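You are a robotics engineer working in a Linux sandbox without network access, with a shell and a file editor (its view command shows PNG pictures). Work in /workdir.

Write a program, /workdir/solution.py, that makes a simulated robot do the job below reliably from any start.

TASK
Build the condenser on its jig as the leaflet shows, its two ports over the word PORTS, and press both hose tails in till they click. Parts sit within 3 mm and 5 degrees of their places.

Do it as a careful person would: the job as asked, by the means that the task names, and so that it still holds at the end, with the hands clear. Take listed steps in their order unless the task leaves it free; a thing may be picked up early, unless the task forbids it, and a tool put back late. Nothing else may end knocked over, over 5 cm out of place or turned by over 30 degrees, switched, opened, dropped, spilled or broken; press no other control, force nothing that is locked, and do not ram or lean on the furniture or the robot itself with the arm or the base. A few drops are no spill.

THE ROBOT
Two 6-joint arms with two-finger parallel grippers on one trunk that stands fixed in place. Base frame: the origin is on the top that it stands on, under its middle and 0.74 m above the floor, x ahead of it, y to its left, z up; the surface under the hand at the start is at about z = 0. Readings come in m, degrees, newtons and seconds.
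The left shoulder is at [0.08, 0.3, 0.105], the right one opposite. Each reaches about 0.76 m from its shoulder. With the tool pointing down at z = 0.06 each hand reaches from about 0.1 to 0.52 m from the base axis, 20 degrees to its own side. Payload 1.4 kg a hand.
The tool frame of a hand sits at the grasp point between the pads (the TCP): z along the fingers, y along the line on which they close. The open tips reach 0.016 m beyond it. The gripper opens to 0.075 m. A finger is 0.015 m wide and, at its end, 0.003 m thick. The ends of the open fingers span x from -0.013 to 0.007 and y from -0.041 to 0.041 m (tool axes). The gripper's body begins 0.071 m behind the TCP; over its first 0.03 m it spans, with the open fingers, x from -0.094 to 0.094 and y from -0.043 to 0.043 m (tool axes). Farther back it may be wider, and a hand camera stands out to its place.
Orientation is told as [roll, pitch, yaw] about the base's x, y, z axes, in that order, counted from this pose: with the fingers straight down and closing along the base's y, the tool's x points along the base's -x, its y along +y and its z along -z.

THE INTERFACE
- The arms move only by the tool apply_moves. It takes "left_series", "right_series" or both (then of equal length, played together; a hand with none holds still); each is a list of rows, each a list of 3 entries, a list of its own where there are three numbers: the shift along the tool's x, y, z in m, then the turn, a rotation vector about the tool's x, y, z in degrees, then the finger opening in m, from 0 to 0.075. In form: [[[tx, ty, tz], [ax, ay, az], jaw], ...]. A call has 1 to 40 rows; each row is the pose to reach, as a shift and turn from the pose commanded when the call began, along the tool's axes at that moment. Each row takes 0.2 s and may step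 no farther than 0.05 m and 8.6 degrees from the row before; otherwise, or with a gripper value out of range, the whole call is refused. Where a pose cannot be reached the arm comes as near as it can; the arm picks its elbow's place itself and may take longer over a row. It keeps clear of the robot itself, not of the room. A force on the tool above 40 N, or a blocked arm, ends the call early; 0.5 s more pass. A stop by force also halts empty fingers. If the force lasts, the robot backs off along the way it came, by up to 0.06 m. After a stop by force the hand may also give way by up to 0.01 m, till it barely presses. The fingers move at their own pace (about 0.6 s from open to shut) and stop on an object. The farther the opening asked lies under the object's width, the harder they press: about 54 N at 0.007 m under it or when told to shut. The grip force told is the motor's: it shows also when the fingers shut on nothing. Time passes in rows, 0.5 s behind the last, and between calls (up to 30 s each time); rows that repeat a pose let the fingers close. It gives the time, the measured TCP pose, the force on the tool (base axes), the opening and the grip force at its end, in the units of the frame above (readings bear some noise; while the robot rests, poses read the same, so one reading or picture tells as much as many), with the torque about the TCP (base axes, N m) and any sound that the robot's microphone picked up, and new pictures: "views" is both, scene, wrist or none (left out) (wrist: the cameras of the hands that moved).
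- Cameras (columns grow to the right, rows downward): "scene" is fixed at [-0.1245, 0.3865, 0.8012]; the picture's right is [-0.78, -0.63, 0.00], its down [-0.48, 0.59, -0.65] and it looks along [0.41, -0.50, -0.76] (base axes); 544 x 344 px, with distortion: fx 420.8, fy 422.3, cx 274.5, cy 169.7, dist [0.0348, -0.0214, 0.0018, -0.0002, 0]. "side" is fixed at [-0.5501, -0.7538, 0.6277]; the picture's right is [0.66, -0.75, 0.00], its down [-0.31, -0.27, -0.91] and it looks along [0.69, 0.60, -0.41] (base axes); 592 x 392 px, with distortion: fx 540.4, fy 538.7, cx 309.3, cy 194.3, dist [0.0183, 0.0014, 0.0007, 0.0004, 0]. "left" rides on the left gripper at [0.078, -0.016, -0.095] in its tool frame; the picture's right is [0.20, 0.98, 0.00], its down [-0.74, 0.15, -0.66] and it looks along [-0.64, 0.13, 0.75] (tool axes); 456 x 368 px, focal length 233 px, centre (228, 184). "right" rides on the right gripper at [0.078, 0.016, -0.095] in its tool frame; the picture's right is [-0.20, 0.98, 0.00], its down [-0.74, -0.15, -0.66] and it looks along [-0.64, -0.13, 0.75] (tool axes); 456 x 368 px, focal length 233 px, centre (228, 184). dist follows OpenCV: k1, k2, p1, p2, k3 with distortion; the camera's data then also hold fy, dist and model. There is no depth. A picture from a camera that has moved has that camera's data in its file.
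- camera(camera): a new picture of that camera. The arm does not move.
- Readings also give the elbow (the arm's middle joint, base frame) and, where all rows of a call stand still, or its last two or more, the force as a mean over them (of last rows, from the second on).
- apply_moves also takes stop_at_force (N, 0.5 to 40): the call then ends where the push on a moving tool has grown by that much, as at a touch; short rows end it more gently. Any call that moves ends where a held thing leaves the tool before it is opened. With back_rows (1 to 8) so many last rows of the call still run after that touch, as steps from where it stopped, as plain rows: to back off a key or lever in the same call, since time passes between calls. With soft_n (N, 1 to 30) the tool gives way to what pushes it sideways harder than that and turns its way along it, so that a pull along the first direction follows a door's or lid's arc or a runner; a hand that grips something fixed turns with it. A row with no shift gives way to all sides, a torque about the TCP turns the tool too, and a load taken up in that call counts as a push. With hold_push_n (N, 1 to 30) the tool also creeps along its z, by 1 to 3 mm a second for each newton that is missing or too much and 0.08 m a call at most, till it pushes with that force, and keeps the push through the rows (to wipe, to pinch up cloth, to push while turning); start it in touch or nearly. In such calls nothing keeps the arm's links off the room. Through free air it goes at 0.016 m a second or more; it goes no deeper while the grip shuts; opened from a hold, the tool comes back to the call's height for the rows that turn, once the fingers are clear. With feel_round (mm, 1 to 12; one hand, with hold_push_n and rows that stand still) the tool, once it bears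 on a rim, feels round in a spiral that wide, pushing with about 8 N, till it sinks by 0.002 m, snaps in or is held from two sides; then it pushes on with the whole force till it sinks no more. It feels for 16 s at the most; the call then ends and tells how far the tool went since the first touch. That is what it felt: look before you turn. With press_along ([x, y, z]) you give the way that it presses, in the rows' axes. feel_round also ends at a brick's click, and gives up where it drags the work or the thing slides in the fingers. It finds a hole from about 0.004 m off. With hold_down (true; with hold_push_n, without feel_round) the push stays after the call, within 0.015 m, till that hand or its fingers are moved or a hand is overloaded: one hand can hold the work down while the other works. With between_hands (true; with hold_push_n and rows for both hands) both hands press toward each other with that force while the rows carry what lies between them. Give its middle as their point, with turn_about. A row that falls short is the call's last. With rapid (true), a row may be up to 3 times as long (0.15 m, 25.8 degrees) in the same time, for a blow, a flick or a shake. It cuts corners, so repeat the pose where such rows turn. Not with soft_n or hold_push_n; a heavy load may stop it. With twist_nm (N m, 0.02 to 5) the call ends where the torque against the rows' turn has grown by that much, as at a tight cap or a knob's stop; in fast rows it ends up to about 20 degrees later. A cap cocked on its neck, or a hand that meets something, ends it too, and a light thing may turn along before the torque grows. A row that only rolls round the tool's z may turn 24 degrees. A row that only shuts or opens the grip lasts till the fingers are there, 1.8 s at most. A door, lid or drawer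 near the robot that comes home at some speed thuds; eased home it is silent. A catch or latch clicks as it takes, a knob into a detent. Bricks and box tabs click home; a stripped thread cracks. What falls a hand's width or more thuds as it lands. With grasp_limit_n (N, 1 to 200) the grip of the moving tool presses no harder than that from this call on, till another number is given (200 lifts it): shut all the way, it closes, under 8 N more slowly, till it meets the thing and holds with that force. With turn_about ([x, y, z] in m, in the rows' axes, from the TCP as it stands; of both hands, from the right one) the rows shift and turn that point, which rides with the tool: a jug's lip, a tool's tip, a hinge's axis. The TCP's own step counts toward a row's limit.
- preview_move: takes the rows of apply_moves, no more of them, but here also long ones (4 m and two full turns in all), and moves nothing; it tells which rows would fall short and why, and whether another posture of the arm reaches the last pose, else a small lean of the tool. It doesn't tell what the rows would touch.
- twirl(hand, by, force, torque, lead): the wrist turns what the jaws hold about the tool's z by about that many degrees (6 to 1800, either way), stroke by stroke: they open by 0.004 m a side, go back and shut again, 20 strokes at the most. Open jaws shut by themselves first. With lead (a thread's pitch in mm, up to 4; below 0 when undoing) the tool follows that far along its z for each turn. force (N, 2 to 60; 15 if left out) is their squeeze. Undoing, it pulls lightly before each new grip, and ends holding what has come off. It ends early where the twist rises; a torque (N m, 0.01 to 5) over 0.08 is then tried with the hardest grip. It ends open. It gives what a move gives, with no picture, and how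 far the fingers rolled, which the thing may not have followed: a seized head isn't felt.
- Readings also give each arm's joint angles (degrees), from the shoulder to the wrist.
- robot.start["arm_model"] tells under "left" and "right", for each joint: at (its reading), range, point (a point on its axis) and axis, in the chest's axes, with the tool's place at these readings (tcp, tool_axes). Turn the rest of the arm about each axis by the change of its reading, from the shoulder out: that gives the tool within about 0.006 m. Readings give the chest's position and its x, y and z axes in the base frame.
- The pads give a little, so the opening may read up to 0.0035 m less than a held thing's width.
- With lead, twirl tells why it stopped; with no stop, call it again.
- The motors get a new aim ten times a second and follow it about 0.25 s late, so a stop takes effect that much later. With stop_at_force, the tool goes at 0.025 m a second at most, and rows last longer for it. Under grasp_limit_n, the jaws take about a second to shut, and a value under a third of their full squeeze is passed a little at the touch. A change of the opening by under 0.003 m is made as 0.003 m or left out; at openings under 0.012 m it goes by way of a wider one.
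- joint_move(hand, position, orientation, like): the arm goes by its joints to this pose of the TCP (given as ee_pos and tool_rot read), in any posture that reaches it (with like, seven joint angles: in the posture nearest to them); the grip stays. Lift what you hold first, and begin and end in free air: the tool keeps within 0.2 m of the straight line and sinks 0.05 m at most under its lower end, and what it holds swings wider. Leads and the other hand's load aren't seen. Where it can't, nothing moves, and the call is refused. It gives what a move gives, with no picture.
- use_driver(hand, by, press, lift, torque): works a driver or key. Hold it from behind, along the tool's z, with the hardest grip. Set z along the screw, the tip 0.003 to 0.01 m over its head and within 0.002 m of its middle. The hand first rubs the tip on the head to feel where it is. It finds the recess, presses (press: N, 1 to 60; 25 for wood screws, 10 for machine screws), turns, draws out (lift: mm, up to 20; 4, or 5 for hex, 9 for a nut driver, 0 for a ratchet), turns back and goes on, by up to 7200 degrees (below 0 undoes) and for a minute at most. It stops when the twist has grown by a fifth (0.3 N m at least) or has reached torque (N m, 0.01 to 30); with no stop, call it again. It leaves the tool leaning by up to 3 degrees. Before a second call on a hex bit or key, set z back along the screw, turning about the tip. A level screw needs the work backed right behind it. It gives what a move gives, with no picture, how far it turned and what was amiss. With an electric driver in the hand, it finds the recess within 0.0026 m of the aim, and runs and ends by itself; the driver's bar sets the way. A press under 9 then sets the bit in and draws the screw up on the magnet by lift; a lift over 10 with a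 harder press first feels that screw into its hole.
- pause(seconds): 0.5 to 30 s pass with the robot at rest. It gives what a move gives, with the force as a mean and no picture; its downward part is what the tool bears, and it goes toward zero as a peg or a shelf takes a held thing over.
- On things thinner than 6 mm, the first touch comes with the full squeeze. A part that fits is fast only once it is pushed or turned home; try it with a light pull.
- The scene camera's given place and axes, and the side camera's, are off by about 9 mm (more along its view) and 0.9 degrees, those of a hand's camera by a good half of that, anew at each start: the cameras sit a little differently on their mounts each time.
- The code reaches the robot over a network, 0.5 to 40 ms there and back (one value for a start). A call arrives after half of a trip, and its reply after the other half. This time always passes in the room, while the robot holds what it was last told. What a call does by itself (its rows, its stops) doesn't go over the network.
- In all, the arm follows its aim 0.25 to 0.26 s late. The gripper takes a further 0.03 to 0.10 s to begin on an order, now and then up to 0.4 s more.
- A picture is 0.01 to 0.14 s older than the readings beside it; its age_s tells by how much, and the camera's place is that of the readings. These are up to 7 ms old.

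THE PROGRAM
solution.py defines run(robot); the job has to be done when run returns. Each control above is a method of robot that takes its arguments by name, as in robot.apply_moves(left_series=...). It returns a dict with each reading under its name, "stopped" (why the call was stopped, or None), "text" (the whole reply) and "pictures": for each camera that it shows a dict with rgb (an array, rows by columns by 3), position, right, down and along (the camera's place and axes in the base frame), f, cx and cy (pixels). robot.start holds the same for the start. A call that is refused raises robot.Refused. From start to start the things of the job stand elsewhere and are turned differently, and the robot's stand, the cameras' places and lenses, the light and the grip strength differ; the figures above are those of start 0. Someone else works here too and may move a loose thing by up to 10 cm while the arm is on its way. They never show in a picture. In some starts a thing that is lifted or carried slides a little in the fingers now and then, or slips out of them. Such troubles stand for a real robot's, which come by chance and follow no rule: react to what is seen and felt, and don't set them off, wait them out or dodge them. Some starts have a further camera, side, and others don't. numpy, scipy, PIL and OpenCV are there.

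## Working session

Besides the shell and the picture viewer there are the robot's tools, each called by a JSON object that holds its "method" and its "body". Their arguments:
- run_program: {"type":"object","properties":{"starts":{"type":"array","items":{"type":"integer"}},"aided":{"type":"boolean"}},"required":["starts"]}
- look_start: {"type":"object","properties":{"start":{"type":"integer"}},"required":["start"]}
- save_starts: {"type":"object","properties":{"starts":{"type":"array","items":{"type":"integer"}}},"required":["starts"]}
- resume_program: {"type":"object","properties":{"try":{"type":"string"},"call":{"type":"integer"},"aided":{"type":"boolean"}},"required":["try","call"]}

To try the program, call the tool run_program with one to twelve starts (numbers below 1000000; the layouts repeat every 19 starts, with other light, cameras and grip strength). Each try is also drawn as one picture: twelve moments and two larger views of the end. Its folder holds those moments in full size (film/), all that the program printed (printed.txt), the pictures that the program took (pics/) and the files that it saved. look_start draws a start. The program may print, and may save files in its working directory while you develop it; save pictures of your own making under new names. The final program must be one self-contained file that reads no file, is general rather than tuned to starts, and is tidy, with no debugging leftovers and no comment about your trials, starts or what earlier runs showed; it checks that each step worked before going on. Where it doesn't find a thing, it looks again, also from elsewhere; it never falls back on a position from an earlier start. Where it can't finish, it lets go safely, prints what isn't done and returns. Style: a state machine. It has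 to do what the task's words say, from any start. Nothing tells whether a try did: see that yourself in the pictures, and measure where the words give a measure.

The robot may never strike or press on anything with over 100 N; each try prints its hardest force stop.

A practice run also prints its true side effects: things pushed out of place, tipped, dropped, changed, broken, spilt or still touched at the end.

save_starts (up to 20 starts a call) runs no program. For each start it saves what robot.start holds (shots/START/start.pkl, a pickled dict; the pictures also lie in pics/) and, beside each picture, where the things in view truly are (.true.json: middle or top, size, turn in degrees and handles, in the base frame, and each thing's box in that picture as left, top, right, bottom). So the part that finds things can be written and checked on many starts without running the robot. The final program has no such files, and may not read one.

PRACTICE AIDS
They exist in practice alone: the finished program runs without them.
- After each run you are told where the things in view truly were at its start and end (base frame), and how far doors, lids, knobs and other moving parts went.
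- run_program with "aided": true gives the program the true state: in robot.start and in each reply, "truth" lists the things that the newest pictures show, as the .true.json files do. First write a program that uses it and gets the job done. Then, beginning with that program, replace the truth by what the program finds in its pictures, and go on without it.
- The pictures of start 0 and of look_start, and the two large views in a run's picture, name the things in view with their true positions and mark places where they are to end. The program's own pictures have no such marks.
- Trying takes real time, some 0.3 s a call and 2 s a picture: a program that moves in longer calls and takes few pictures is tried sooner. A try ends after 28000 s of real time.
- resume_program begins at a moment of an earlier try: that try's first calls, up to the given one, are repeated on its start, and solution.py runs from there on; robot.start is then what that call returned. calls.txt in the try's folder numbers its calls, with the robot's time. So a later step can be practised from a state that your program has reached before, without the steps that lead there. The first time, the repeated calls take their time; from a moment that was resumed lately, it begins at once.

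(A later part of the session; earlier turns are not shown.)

```bash
cd /workdir && ls && cat ov.sh && ./ov.sh 034 | head -150
```

```text
__pycache__
ba.py
build.py
chk.py
core.py
dev.py
dev_run.py
devkit.py
dims.py
e1.py
e2.py
e3.py
e4.py
ed.py
final.py
fitm.py
kin.py
lay.py
lays
mont.py
opt_survey.py
ov.sh
pics
plot.py
runs
sfm.py
shots
solution.py
src
src_028
src_029
src_031
src_033
start0
t1.py
t10.py
t11.py
t12.py
t13.py
t14.py
t15.py
t16.py
t17.py
t18.py
t19.py
t2.py
t20.py
t21.py
t22.py
t23.py
t24.py
t25.py
t26.py
t3.py
t30.py
t31.py
t32.py
t33.py
t34.py
t35.py
t36.py
t37.py
t4.py
t40.py
t41.py
t42.py
t43.py
t44.py
t45.py
t46.py
t47.py
t48.py
t5.py
t50.py
t51.py
t52.py
t53.py
t54.py
t55.py
t56.py
t57.py
t58.py
t59.py
t6.py
t60.py
t61.py
t7.py
t8.py
t9.py
v
#!/bin/bash
# overview of a batch
for d in runs/$1_*; do echo "== ${d#runs/}: $(grep -E '^\*\*|!!|Error|put down' $d/log.txt | sed 's/\*\* trouble: //; s/the commanded.*//; s/!! injected //' | cut -c1-90 | tr '\n' ';')  aside: $(grep aside $d/log.txt | awk '{printf "%s ",$2}') push: $(grep -E 'push.*True' $d/log.txt | awk '{printf "%s ",$2}') moved $(grep -c MOVED $d/log.txt)"; done
== 034_start39:   put down [0.2 -0.21 0.01] [-0.71 0.7 0] 1.83 0;  put down [0.38 0.38 0] [0 0 1] 2.35 0;  aside: 2.07 0.8 0.42 0.85 0.23 0.03  push: 24 24  moved 4
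== 034_start40:   aside: 0.1 1.27 0.69 1.47  push: 21 27  moved 3
== 034_start41:   put down [0.22 0.27 0.01] [0.92 0.39 0] 1.76 0.01;the cone has slipped out of the fingers;  aside: 1.18 -0.67 -0.77 -2 -1.96 -0.72 -0.81  push: 24 21  moved 4
== 034_start42: the right hand is held back;  put down [0.23 -0.24 0.01] [-0.04 1 0] 1.86 0;!! drive 554 None time_s: 1098.8 left_ee_pos: [0.2232, -0.2339, 0.0498] left_tool_rot: [0.;the left arm was stopped;  aside: 0.51 -0.39 -0.65  push: 24 24  moved 0
== 034_start43: the jacket is not where it was;  put down [0.17 0.1 0.01] [0.82 -0.57 0] 1.85 0;the upper hose tail is not seen in its seat;the upper hose tail is not found;the upper collar does not go down;the right hand is held back;  put down [0.32 -0.24 0] [0 0 1] 1.58 0;the left arm cannot reach;the left hand is held back;  put down [0.25 -0.25 0] [0 0 1] 1.59 0;the right hand is held back;the right hand is held back;  put down [0.35 -0.4 0] [0 0 1] 1.58 0.01;the collar has slipped out of the fingers;the right hand is held back;the right hand is held back;  put down [0.44 -0.38 0] [0 0 1] 1.59 0;the right hand is held back;the right hand is held back;  aside: 0.9 0.71 5.14 0.72  push: 24 24  moved 6
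== 034_start44: the right hand is held back;the left hand is held back;!! drive 455 None time_s: 920.4 left_ee_pos: [0.3779, 0.302, 0.2379] left_tool_rot: [-0.2,;the right arm was stopped;!! drive 519 None time_s: 1079.2 left_ee_pos: [0.3794, 0.2953, 0.2394] left_tool_rot: [-0.;the right arm was stopped;!! drive 587 None time_s: 1260.8 left_ee_pos: [0.3799, 0.2978, 0.2408] left_tool_rot: [-1.;the right arm was stopped;  put down [0.14 0.06 0.01] [0.98 -0.19 0] 1.81 0;!! drive 711 stopped in row 4 (left hand): the arm was blocked; ;the lower hose tail does not click;!! drive 746 stopped in row 4 (left hand): the arm was blocked; ;the lower hose tail does not click;  put down [0.12 -0.04 0.01] [0.92 0.4 0] 1.74 0;  aside: -1.39 0.46 0.02 0.17  push: 21 24  moved 4
== 034_start45:   put down [0.27 0.08 0.01] [1 0.02 0] 1.77 0;  aside: 1.05 0.37 -0.87 -0.04 -1.51  push: 24 24  moved 0
== 034_start46: the right hand is held back;  put down [0.1 0.08 0.01] [0.35 -0.94 0] 1.75 0;  aside: 0.12 -0.75 -2.54 -2.11 -0.71 -0.8  push: 21 24  moved 1
== 034_start47: !! drive 400 stopped in row 2 (right hand): the force on the tool passed its limit at 42 N;the lower hose tail does not click;the lower hose tail does not click;a move was refused: row 1 steps farther than a row can; nothing moved;a move was refused: row 1 steps farther than a row can; nothing moved;a move was refused: row 1 steps farther than a row can; nothing moved;  put down [0.36 0.38 0.01] [0 -1 0] 1.74 0.01;!! drive 557 stopped in row 4 (left hand): the arm was blocked; ;the lower hose tail does not click;!! drive 591 stopped in row 3 (left hand): the arm was blocked; ;the lower hose tail does not click;  put down [0.29 0.16 0.01] [0.15 0.99 0] 1.71 0;!! drive 708 stopped in row 4 (left hand): the arm was blocked; ;the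 lower hose tail does not click;the lower hose tail does not go in;  put down [0.28 0.04 0.01] [0.57 0.82 0] 1.7 0;!! drive 861 stopped in row 4 (left hand): the arm was blocked; ;the lower hose tail does not click;!! drive 893 stopped in row 4 (left hand): the arm was blocked (hand on something outside);the lower hose tail does not click;  aside:  push:  moved 4
== 034_start51:   put down [0.23 -0.25 0.01] [-0.17 0.99 0] 1.87 0;  aside: -0.04 -0.23 0.03  push: 24 24  moved 3
== 034_start52:   put down [0.13 0.03 0.01] [-0.79 0.62 0] 1.85 0;  aside: 0.61 0.11 -0.16  push: 24 24  moved 3
== 034_start54: the collar has slipped out of the fingers;  aside: 0.6 0.31 0.42  push: 21 24  moved 3
```

```bash
cd /workdir && wc -l src/*.py && cat src/p9*.py
```

```text
   121 src/p0_head.py
   186 src/p1_solids.py
    70 src/p2_parts.py
   288 src/p3_arm.py
   195 src/p4_room.py
   281 src/p5_view.py
   229 src/p6_fit.py
   218 src/p7_find.py
   231 src/p8_plan.py
   553 src/p9_job.py
  2372 total


# ----------------------------------------------------------------- the job

# Postures in which a hand stays over all that may stand on the table, and sees it from all sides.
SURVEY = np.array([
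    [46, 28, 47, 73, 76, -57], [23, 14, 88, 82, 134, -103], [39, -3, 112, 14, 84, -97],
    [-7, -50, 128, 60, 67, -95], [-30, -30, 115, 81, 84, -104], [-40, -13, 102, 83, 71, -85],
    [-33, -14, 110, 82, 114, -85], [-18, 17, 63, 81, 78, -73], [49, -47, 116, 75, 79, 3],
    [30, -15, 127, 10, 136, 102], [97, -47, 118, 80, 108, 105], [29, 31, 44, 82, 45, 111]]) * DEG
# Where the leaflet may stand, till it is found.
FAR_SIDE = Body("far side", [Block([(x, y, z) for x, z in ((0.42, 0), (0.5, 0.28), (0.8, 0.28), (0.8, 0))
                                    for y in (-0.5, 0.3)])])
JITTER = np.array([3, 1, 1, 1, 3, 4]) * DEG
CIRCLES = mm(1, 2.5, 2.5, 3.5, 4.5)      # in which a part seeks its way in, try by try
PAST = 3.5 * MM    # a part that gets so far below a rim is past it
PATIENCE = 10      # troubles or picks for one part
DETOUR = 8         # what it costs to put a part down and take it anew


class Job:
    """The state machine.  Each state is a method that returns the next one."""

    def __init__(self, robot):
        self.arms = [Arm(robot, side) for side in ("right", "left")]
        self.arms[0].other, self.arms[1].other = self.arms[1], self.arms[0]
        self.room = Room(self.arms)
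        self.room.things = [FAR_SIDE]
        self.jig, self.seats, self.way, self.views, self.surveys = None, [], None, None, 0
        self.inspections, self.straight, self.trouble = 0, False, None
        self.setbacks = Counter()      # since the last part went in

    def step(self, state):
        try:
            return state()
        except (Trouble, ValueError, LookupError) as trouble:      # the others: a measurement without data
            note("** trouble:", trouble, *([] if isinstance(trouble, Trouble) else [__import__("traceback").format_exc()[-900:]]))
            self.trouble = trouble
            self.setbacks["troubles"] += 1
            return self.recover if self.setbacks["troubles"] <= PATIENCE + 3 else None

    # What is known.

    @property
    def seated(self):
        return [seat.body for seat in self.seats if seat.body]

    @property
    def next_seat(self):
        return next((seat for seat in self.seats if not seat.body), None)

    def loose(self, kind):
        return [thing for thing in self.room.things if thing.kind == kind and thing not in self.seated]

    def held(self):
        return self.way.correction @ self.way.arm.tool @ self.way.arm.load.frame

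    def height(self):
        return self.way.seat.height(self.held())

    def tool_for(self, frames):
        """The tool's poses that bring the held part to these frames."""
        return inverse(self.way.correction) @ frames @ inverse(self.way.arm.load.frame)

    # Finding things.

    def park(self, arm):
        try:
            self.room.go(arm, PARK)
        except NoWay:
            self.room.go(arm.other, PARK)
            self.room.go(arm, PARK)

    def wake(self):
        for arm in self.arms:
            arm.sweep(arm.q - 12 * DEG * np.eye(6)[1])
            arm.jaw = 0.0
            arm.sweep(PARK)
        return self.survey

    def survey(self):
        """Takes pictures of the table from all round; when it is done again, from other places."""
        room, self.views, self.way = self.room, [], None
        room.cruise = HIGH_CRUISE
        for arm in self.arms:
            arm.jaw = 0.0
            self.park(arm)
        for arm in self.arms:
            for posture in SURVEY + room.chance.normal(size=SURVEY.shape) * JITTER * min(self.surveys, 2):
                q = posture - np.outer(np.arange(0, 0.7, 0.1), posture * np.eye(6)[0])
                found = room.clearances(arm, q, 0.0, mate=arm.other.q)
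                q = q[(arm.chain.slack(q) > 2 * DEG) & (found.min(1) > 14 * MM) & (found[:, 0] > 0.14)]
                if len(q):
                    with contextlib.suppress(NoWay):
                        room.go(arm, q[0])
                        self.views.append(arm.look())
            self.park(arm)
        self.surveys += 1
        return self.study

    def study(self):
        """Finds what is not yet built in; the first time, it also calibrates the arms."""
        room, views = self.room, self.views
        if self.seats:
            rig, known = Strays(views, 0.5), [self.jig] + self.seated
            adjust(rig)
        else:
            rig, known = Calibration(self.arms, views), []
        stock = Inventory(views, known, room.pole + room.feet, self.next_seat)
        for kind in ("jig", "leaflet"):
            if stock.lacks(kind):
                raise Trouble(f"the {kind} is not found")
        loose = {thing: freedom([2 * MM, 2 * MM, 0], [0, 0, 2 * DEG])
                 for thing in stock.found if thing.kind not in ("leaflet", "peg")}
        for reach in (8, 4):
            fit = Fit(rig, loose, known, stock.things)
            fit.sight(reach)
            fit.refine([4, 3, 2, 2, 1.5, 1, 1, 1, 0.7, 0.7, 0.5, 0.5][-reach - 4:])
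        note("found", [(thing.kind, round(fit.support(thing)[0], 2)) for thing in loose])
        room.things, room.cruise, self.views = stock.things, CRUISE, None
        pinpoint(self.loose("leaflet")[0], views, room.things)
        self.jig = self.loose("jig")[0]
        self.seats = self.seats or seats_on(self.jig)
        return self.choose

    # Taking a part.

    def choose(self):
        """Picks the part, the arm and the grasp for the leaflet's next step."""
        seat = self.next_seat
        if seat is None:
            return self.inspect
        bodies = self.loose(seat.kind)
        bodies = [body for body in bodies if seat.engages(body.frame)] or bodies
        if not bodies:
            raise Trouble(f"{seat.name} is not found")
        if seat.holds(bodies[0].frame):
            seat.body = bodies[0]
            seat.receive(seat.body, seat.body.frame)
            self.setbacks.clear()
            return self.choose
        self.setbacks["picks"] += 1
        if self.setbacks["picks"] > PATIENCE:
            self.trouble = f"{seat.name} was taken again and again in vain"
            return self.finish

        def effort(way):
            return way.cost + self.setbacks[way.arm] + self.setbacks[way.arm, way.grasp] + DETOUR * (not way.direct)

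        found = ways(self.room, bodies, seat)
        if min(map(effort, found), default=np.inf) > DETOUR + 2:
            found += ways(self.room, bodies, seat, direct=False)
        if not found:
            raise Trouble(f"there is no way to take {seat.name}")
        way = self.way = min(found, key=effort)
        way.body.frame = way.body.frame @ way.flip
        note(seat.name, way.arm.side, GRASP_NAME(way), round(way.cost, 1), way.direct)
        return self.reach

    def spot(self, shift, reach):
        """Measures the part that is to be taken anew; returns where the tool has to be."""
        way, found = self.way, []
        view, body = way.arm.look(), way.body
        scene = [thing for thing in self.room.things if thing is not body]
        loose = freedom([shift, shift, 2 * MM], [0.3 * DEG, 0.3 * DEG, shift / 0.06])
        for angle in SPINS.get(body.kind, [0]):
            seen = body.at(body.frame @ spin(angle * DEG))
            fit = Fit(Steady([view]), {seen: loose}, scene=scene).run(reach)
            found.append((fit.score(seen) - 0.04 * bool(angle), fit.support(seen), seen, angle))
        _, (share, count), seen, angle = best_of(found)
        note("  seen", np.round([share, count], 2), offset(seen.frame, body.frame) / np.repeat([MM, DEG], 3))
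        if share < FOUND and count > 20:
            raise Trouble(f"the {body.kind} is not where it was")
        body.frame, way.tool = seen.frame, spin(-angle * DEG) @ way.tool
        return body.frame @ way.tool

    def reach(self):
        way, room = self.way, self.room
        arm, opening = way.arm, way.grasp.opening
        self.park(arm.other)
        if room.clearances(arm, arm.q[None], opening).min() < MARGIN:
            self.park(arm)
        arm.jaw = opening
        before = backed(way.body.frame @ way.tool)[-1]
        above = shifted(before, 45 * MM * EZ)
        if np.isfinite(strain(room, arm, above[None, None], opening)[0]):
            room.go(arm, arm.solve(above))
            before = backed(self.spot(4 * MM, 12))[-1]
        room.go(arm, arm.solve(before))
        tool = self.spot(3 * MM, 14)
        arm.settle(backed(tool, mm(40))[0], 2 * MM)
        arm.settle(tool, 1.5 * MM)
        tool = self.spot(1.5 * MM, 8)
        if np.linalg.norm(offset(tool, arm.tool)[:3]) > 1.5 * MM:
            arm.settle(tool, 1.5 * MM)
        return self.take

    def take(self):
        way = self.way
        arm, body = way.arm, way.body
        arm.grip(0)
        note("  width", arm.width / MM)
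        if abs(arm.width - way.grasp.width + 1.5 * MM) > 4 * MM:
            arm.grip(way.grasp.opening)
            raise Trouble(f"the {body.kind} is not in the fingers")
        arm.load = body.at(inverse(arm.tool) @ body.frame)
        arm.load.frame[1, 3] -= (inverse(arm.tool) @ body.frame @ way.tool)[1, 3]
        self.room.things.remove(body)
        if way.seat.engages(body.frame):
            return self.straighten if way.seat.clicked else self.insert
        arm.glide(shifted(arm.tool, LIFT[-1] * EZ), 0.008)
        return self.bring if way.direct else self.put_down

    def check_grip(self, *views, afresh=False):
        """Sees how the part sits in the fingers; tells whether it has moved there."""
        arm = self.way.arm
        score, load = find_in_fingers(views, arm.load, self.room.things)
        change = offset(load.frame, arm.load.frame)
        at_pads = about(change[:, None], -arm.load.frame[:3, 3])[:3]
        moved = np.linalg.norm(at_pads) > 4 * MM or np.linalg.norm(change[3:]) > 6 * DEG
        note("  grip", score, change / np.repeat([MM, DEG], 3), "MOVED" * bool(moved))
        if score < 0.15:
            raise Trouble(f"the {load.kind} is not seen in the fingers")
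        if moved or afresh:
            arm.load = load
        return moved

    # Putting it aside.

    def put_down(self):
        """Sets the held part on the table, where it can be taken in a better way."""
        way, room = self.way, self.room
        arm, way.direct = way.arm, False
        self.check_grip(arm.look(), afresh=True)
        options = []
        for slope, fall in itertools.product(SLOPES[way.body.kind], mm(0, 8)):
            places = resting_places(room, arm, slope, fall)
            options += [(np.inf, body, fall) for body in places[:1]]
            options += [(onward.cost, onward.body, fall) for onward in ways(room, places, way.seat)[:1]]
            if any(cost < DETOUR for cost, _, _ in options):
                break
        if not options:
            raise Trouble(f"there is no room to put the {way.body.kind} down")
        cost, body, fall = min(options, key=lambda option: option[0])
        note("  put down", body.place, body.frame[:3, 2], cost, fall)
        room.go(arm, arm.solve(shifted(body.frame @ inverse(arm.load.frame), (LIFT[-1] + fall) * EZ)))
        self.check_grip(arm.look())
        tool = shifted(body.frame @ inverse(arm.load.frame), fall * EZ)
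        arm.settle(shifted(tool, 8 * MM * EZ), 2 * MM)
        arm.glide(tool, 2 * MM)
        body.frame = shifted(arm.tool @ arm.load.frame, -fall * EZ)
        rest_on_table(body)
        self.let_go(body)
        return self.choose if way.tries < 2 else self.survey

    def let_go(self, body):
        arm = self.way.arm
        arm.load = None
        arm.grip(arm.width + RELEASE)
        self.room.things.append(body)
        self.room.withdraw(arm)

    # Building it in.

    def bring(self):
        """Carries the held part over its seat, and stops short to see that it is still held as before."""
        way, room = self.way, self.room
        arm, seat, way.correction = way.arm, way.seat, np.eye(4)
        self.check_grip(arm.look(), afresh=True)
        for _ in range(4):
            tools = spin(AZIMUTHS[::PERIODS[seat.kind]]) @ inverse(arm.load.frame)
            costs = placing(room, arm, seat, tools, arm.width, [])[0]
            if costs.min() == np.inf:
                return self.put_down
            note("  place", round(costs.min(), 1))
            hover = seat.above(seat.entry + HOVER) @ tools[costs.argmin()]
            stops = shifted(hover, np.outer(mm(30, 15, 0), EZ))
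            room.go(arm, arm.solve(stops[np.isfinite(strain(room, arm, stops[:, None], arm.width)).argmax()]))
            if not self.check_grip(arm.look()):
                arm.glide(hover)
                return self.insert
        raise Trouble(f"{seat.name} keeps sliding in the fingers")

    def peer(self, arm, points, mate, blockers, liking):
        """Brings an empty hand's camera to the best lookout that it can reach."""
        arm.jaw = 0.0
        for q in itertools.islice(lookouts(self.room, arm, points, mate, blockers, liking), 0, 18, 3):
            with contextlib.suppress(NoWay):
                return self.room.go(arm, q)
        raise NoWay("the work cannot be watched")

    def watch(self, high, low, elsewhere=False):
        """Brings the free hand's camera to where it sees the part's leading end between two
        heights over its seat, from the side and across the working camera's line of sight,
        or else across its own."""
        arm, seat = self.way.arm, self.way.seat
        axis, skin = seat.frame[:3, 2], part(seat.kind).skin()
        points = carry(seat.above(np.array([high, low])), skin[skin[:, 2] < skin[:, 2].min() + 25 * MM][::5])
        points = np.concatenate(points)
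        tools = arm.tool[None]
        if arm.load:
            tools = self.tool_for(seat.nearest(self.held(), np.array([low, high, self.way.fall, seat.entry + HOVER])))
        eye = carry(arm.other.tool, arm.other.mount[:3, 3]) if elsewhere else carry(tools[0], arm.mount[:3, 3])
        across = unit(np.cross(points.mean(0) - eye, axis))
        unlike = [self.jig, self.way.body] + [body for body in self.seated if body.kind != seat.kind]
        blockers = [arm.hand().at(tools[0])] + [thing for thing in self.room.things if thing not in unlike]
        mate = np.r_[arm.solve(tools), [arm.q]]
        self.peer(arm.other, points, mate[np.isfinite(mate).all(1)], blockers,
                  lambda sight: (1.5 + elsewhere) * np.abs(sight @ across) - 1.5 * np.abs(sight @ axis))

    def sight(self, shift=1 * MM, tilt=1.5 * DEG, all_round=False):
        """Measures the held part against its seat with both cameras; all round, the free one looks from two sides."""
        way, scene, marks = self.way, self.room.things, [self.jig] + self.seated
        arm, host = way.arm, way.seat.host
        views = [arm.look(), arm.other.look()]
        if all_round:
            self.watch(self.height(), self.height() - 14 * MM, elsewhere=True)
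            views.append(arm.other.look())
        steady(views, marks, scene + [arm.load.at(views[0].tool @ arm.load.frame)])
        if self.check_grip(*views) or all_round:
            shift, tilt = 2 * MM, 3 * DEG
        held = arm.load.at(views[0].tool @ arm.load.frame)
        loose = {held: in_fingers(views[0].tool, held, shift, tilt)}
        if host:
            loose[host.body] = freedom(0.3 * MM, [0.3 * DEG, 0.3 * DEG, 2 * DEG])
        Fit(Strays(views), loose, [body for body in marks if body not in loose], scene, {held: views[0]}).run(14)
        note("  held", [np.round(LAST[0].support(held, view), 2) for view in views],
             [np.round(LAST[0].support(body)[0], 2) for body in marks],
             offset(inverse(views[0].tool) @ held.frame, arm.load.frame) / np.repeat([MM, DEG], 3),
             offset(host.body.frame, host.plan) / np.repeat([MM, DEG], 3) if host else "")
        arm.load = held.at(inverse(views[0].tool) @ held.frame)
        if np.linalg.norm(offset(held.frame, arm.tool @ arm.load.frame)[:3]) > 20 * MM:
            raise Trouble(f"{way.seat.name} is not seen well against its seat")
        way.correction = held.frame @ inverse(arm.tool @ arm.load.frame)
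        note("  miss", self.miss() / np.repeat([MM, DEG], 3))

    def line_up(self, height, all_round=False):
        """Brings the held part to a height over its seat, till both cameras see it there."""
        way = self.way
        for _ in range(4):
            way.arm.settle(self.tool_for(way.seat.nearest(self.held(), height)))
            before = self.held()
            self.sight(all_round=all_round)
            change = offset(self.held(), before)
            if np.linalg.norm(change[:3]) < 1 * MM and np.linalg.norm(change[3:]) < 1 * DEG:
                break

    def stir(self, heights, radii, twist=0.0):
        """Lowers the held part through some heights while it circles, so that it finds its way in."""
        way = self.way
        phase = np.arange(len(heights)) * 2 * np.pi / 7.3 + self.room.chance.uniform(0, 2 * np.pi)
        circles = pose(np.c_[radii * np.cos(phase), radii * np.sin(phase), heights])
        frames = way.seat.nearest(self.held(), 0.0) @ circles @ spin(twist * radii / radii.max() * np.sin(0.62 * phase))
        way.arm.follow(self.tool_for(frames))
        note("  stir", heights[-1] / MM, radii.max() / MM, "->", self.miss() / np.repeat([MM, DEG], 3), way.arm.force)

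    def thread(self, gate, attempt):
        """Tries to get the held part past a rim."""
        self.line_up(gate + 4 * MM, all_round=attempt > 1)
        radius, share = CIRCLES[attempt], np.linspace(0, 1, 40 if attempt else 20)
        twist = (1 < PERIODS[self.way.seat.kind] < 36) * radius * DEG / MM
        self.stir(gate + np.interp(share, [0, 0.15, 0.7, 1], mm(3, -1, -4, -7)),
                  np.interp(share, [0, 0.15, 0.7, 1], [0, 0.2 * radius, radius, 0]), twist)

    def lower(self, height):
        """Lowers the held part along what guides it, a little at a time."""
        for _ in range(20):
            before = self.height()
            if before < height + 1.5 * MM:
                return True
            heights = np.linspace(before, max(before - 12 * MM, height - 1 * MM), 9)[1:]
            self.stir(heights, mm(0.6, 1, 1, 1, 1, 1, 0.6, 0))
            if self.height() > before - 1 * MM:
                return False

    def insert(self):
        way = self.way
        arm, seat = way.arm, way.seat
        grip = inverse(seat.frame) @ seat.nearest(self.held(), 0.0) @ inverse(arm.load.frame)
        way.fall = placing(self.room, arm, seat, grip[None], arm.width, [])[1][0]
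        note("  fall", way.fall / MM)
        self.watch(self.height(), max(min(self.height(), seat.gates[0]) - 10 * MM, 0))
        self.sight(2 * MM, 3 * DEG)
        if self.height() > seat.entry:
            self.line_up(seat.entry + 8 * MM)
        tries = Counter()
        while self.height() > seat.gates[-1] - PAST:
            gate = seat.gates[np.argmax(self.height() > seat.gates - PAST)]
            if tries[gate] == len(CIRCLES):
                raise Trouble(f"{seat.name} does not go in")
            if self.height() > gate + 12 * MM:
                self.lower(gate + 6 * MM)
                self.watch(gate + 6 * MM, gate - 10 * MM)
            self.thread(gate, tries[gate])
            tries[gate] += 1
        if seat.host:
            return self.press
        if not self.lower(way.fall):
            self.sight()
            if not self.lower(way.fall) and self.height() > max(seat.gates[-1] - 20 * MM, HOME):
                raise Trouble(f"{seat.name} does not go down")
        return self.release

    def planned(self):
        """The held part's pose in its seat, with the seat where it ought to be."""
        seat = self.way.seat
        return seat.plan @ inverse(seat.frame) @ seat.nearest(self.held(), 0.0)

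    def press(self):
        """Presses a hose tail straight in, harder and harder, till it clicks."""
        arm, seat = self.way.arm, self.way.seat
        arm.clicked = False
        self.lower(1 * MM)
        tool = self.tool_for(self.planned())
        for force in np.arange(6, 39, 3):
            played = arm.push(tool, -force * seat.plan[:3, 2], seat.plan[:3, 3])
            note("  push", force, arm.force, self.miss() / np.repeat([MM, DEG], 3), arm.clicked)
            seat.clicked = arm.clicked
            if seat.clicked or not played:
                break
        arm.push(tool, np.zeros(3), seat.plan[:3, 3])
        if not seat.clicked:
            raise Trouble(f"{seat.name} does not click")
        return self.straighten

    def ports_aside(self, views, *tails):
        """Measures the jacket, with the hose tails that are fast in it, against the jig.

        Returns how far the tails stand aside, and the turn that sets them right."""
        seat = next(seat.host for seat in self.seats if seat.host)
        jacket, marks = seat.body, [self.jig, *tails] + [body for body in self.seated if body is not seat.body]
        jacket.frame = seat.plan @ spin(offset(jacket.frame, seat.plan)[5])
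        steady(views, [body for body in marks if not body.host], self.room.things + list(tails))
        for _ in range(2):
            loose = {jacket: freedom(0.3 * MM, [0.2 * DEG, 0.2 * DEG, 3 * DEG])}
            Fit(Strays(views), loose, marks, self.room.things).run(14)
        aside = carry(inverse(seat.plan) @ jacket.frame, TAILS_MIDDLE)[1]
        note("  aside", aside / MM, offset(jacket.frame, seat.plan) / np.repeat([MM, DEG], 3),
             [np.round(LAST[0].support(body), 2) for body in LAST[0].bodies if body.host or body is jacket])
        return abs(aside), seat.plan @ spin(-aside / TAILS_MIDDLE[0]) @ inverse(seat.plan)

    def straighten(self):
        """Turns the jacket by the hose tail in the fingers till the ports are right over their word."""
        way, arm = self.way, self.way.arm
        way.seat.receive(way.body, self.held())
        for _ in range(5):
            aside, remedy = self.ports_aside([arm.look(), arm.other.look()], way.body)
            if aside < 0.8 * MM:
                break
            arm.glide(remedy @ arm.tool, 1 * MM)
        return self.release

    def release(self):
        way = self.way
        way.fall = 0.0 if way.seat.clicked else max(self.height(), 0)
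        way.seat.receive(way.body, self.held())
        self.let_go(way.body)
        return self.verify

    def verify(self):
        """Looks whether the part that was let go has gone home."""
        way, scene = self.way, self.room.things
        arm, seat, body = way.arm, way.seat, way.body
        self.watch(way.fall, 0.0)
        views = [arm.look(), arm.other.look()]
        steady(views, [self.jig] + self.seated, scene)
        score, seen = find_in_seat(seat, body.frame, way.fall, views, [thing for thing in scene if thing is not body])
        note("  seated", score, offset(seen.frame, body.frame) / np.repeat([MM, DEG], 3))
        if score < FOUND:
            raise Trouble(f"{seat.name} is not seen in its seat")
        body.frame = seat.nearest(body.frame, seat.height(seen.frame))
        return self.choose

    def inspect(self):
        """Looks at the finished work with the hands clear; ports that have turned are set right."""
        tails, views, self.way = [seat for seat in self.seats if seat.host], [], None
        points = np.concatenate([carry(self.jig.frame, LABEL.corners)] + [seat.body.skin()[::9] for seat in tails])
        for arm in self.arms:
            self.park(arm.other)
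            with contextlib.suppress(NoWay):
                self.peer(arm, points, arm.other.q, [thing for thing in self.room.things if not thing.host],
                          lambda sight: -2 * np.abs(sight @ self.jig.frame[:3, 1]))
                views.append(arm.look())
        self.inspections += 1
        self.straight = self.ports_aside(views)[0] < 1.8 * MM
        found = [way for seat in tails for way in ways(self.room, [seat.body], seat, direct=False)
                 ] if not self.straight and self.inspections < 4 else []
        if not found:
            return self.finish
        self.way = min(found, key=lambda way: way.cost)
        self.way.seat.body = None
        return self.reach

    # When something has gone wrong, and at the end.

    def recover(self):
        """A part that is still held is tried once more, and else set down.  Empty hands look anew."""
        way = self.way
        if way:
            self.setbacks.update([way.arm] + [(way.arm, way.grasp)] * 2)
        if way is None or way.arm.load is None:
            for arm in self.arms:
                self.room.withdraw(arm, rise=0.3)
            return self.survey if self.setbacks["troubles"] <= PATIENCE else self.finish
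        way.tries += 1
        if way.seat.clicked:
            return self.release
        if way.tries > 4 or self.setbacks["troubles"] > PATIENCE:
            return self.shed
        if way.seat.engages(self.held()):
            heights = np.linspace(self.height(), way.seat.entry + HOVER, 30)[1:]
            way.arm.follow(self.tool_for(way.seat.nearest(self.held(), heights)))
        with contextlib.suppress(NoWay):
            self.room.go(way.arm.other, PARK)
        return self.bring if way.direct and way.tries == 1 else self.put_down

    def shed(self):
        """Lowers the held part straight down as far as there is room, and lets it go."""
        arm = self.way.arm
        tools = shifted(arm.tool, np.outer(np.arange(0, -0.3, -3 * MM), EZ))
        q = arm.solve(tools)
        q = q[np.logical_and.accumulate(arm.chain.slack(q) > 1 * DEG)]
        if len(q):
            found = self.room.clearances(arm, q, arm.width, arm.load)
            free = np.logical_and.accumulate(np.all(found > np.minimum(found[0], 1 * MM) - 1 * MM, axis=1))
            with contextlib.suppress(Trouble):
                arm.glide(tools[free.sum() - 1], 3 * MM)
        if arm.load:
            self.let_go(arm.load.at(arm.tool @ arm.load.frame))
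        return self.recover

    def finish(self):
        for arm in self.arms:
            self.park(arm)

    def report(self):
        undone = [seat.name for seat in self.seats if not seat.body]
        if not self.seats:
            print(f"Not done, since {self.trouble}. Nothing is built.")
        elif undone:
            print(f"Not done, since {self.trouble}. Still to be built in:", ", ".join(undone))
        elif not self.straight:
            print("Not done: all parts are in, but the ports are not seen right over their word.")
        else:
            print("The condenser is built.")


def run(robot):
    job = Job(robot)
    state = job.wake
    while state:
        state = job.step(state)
    job.report()
```

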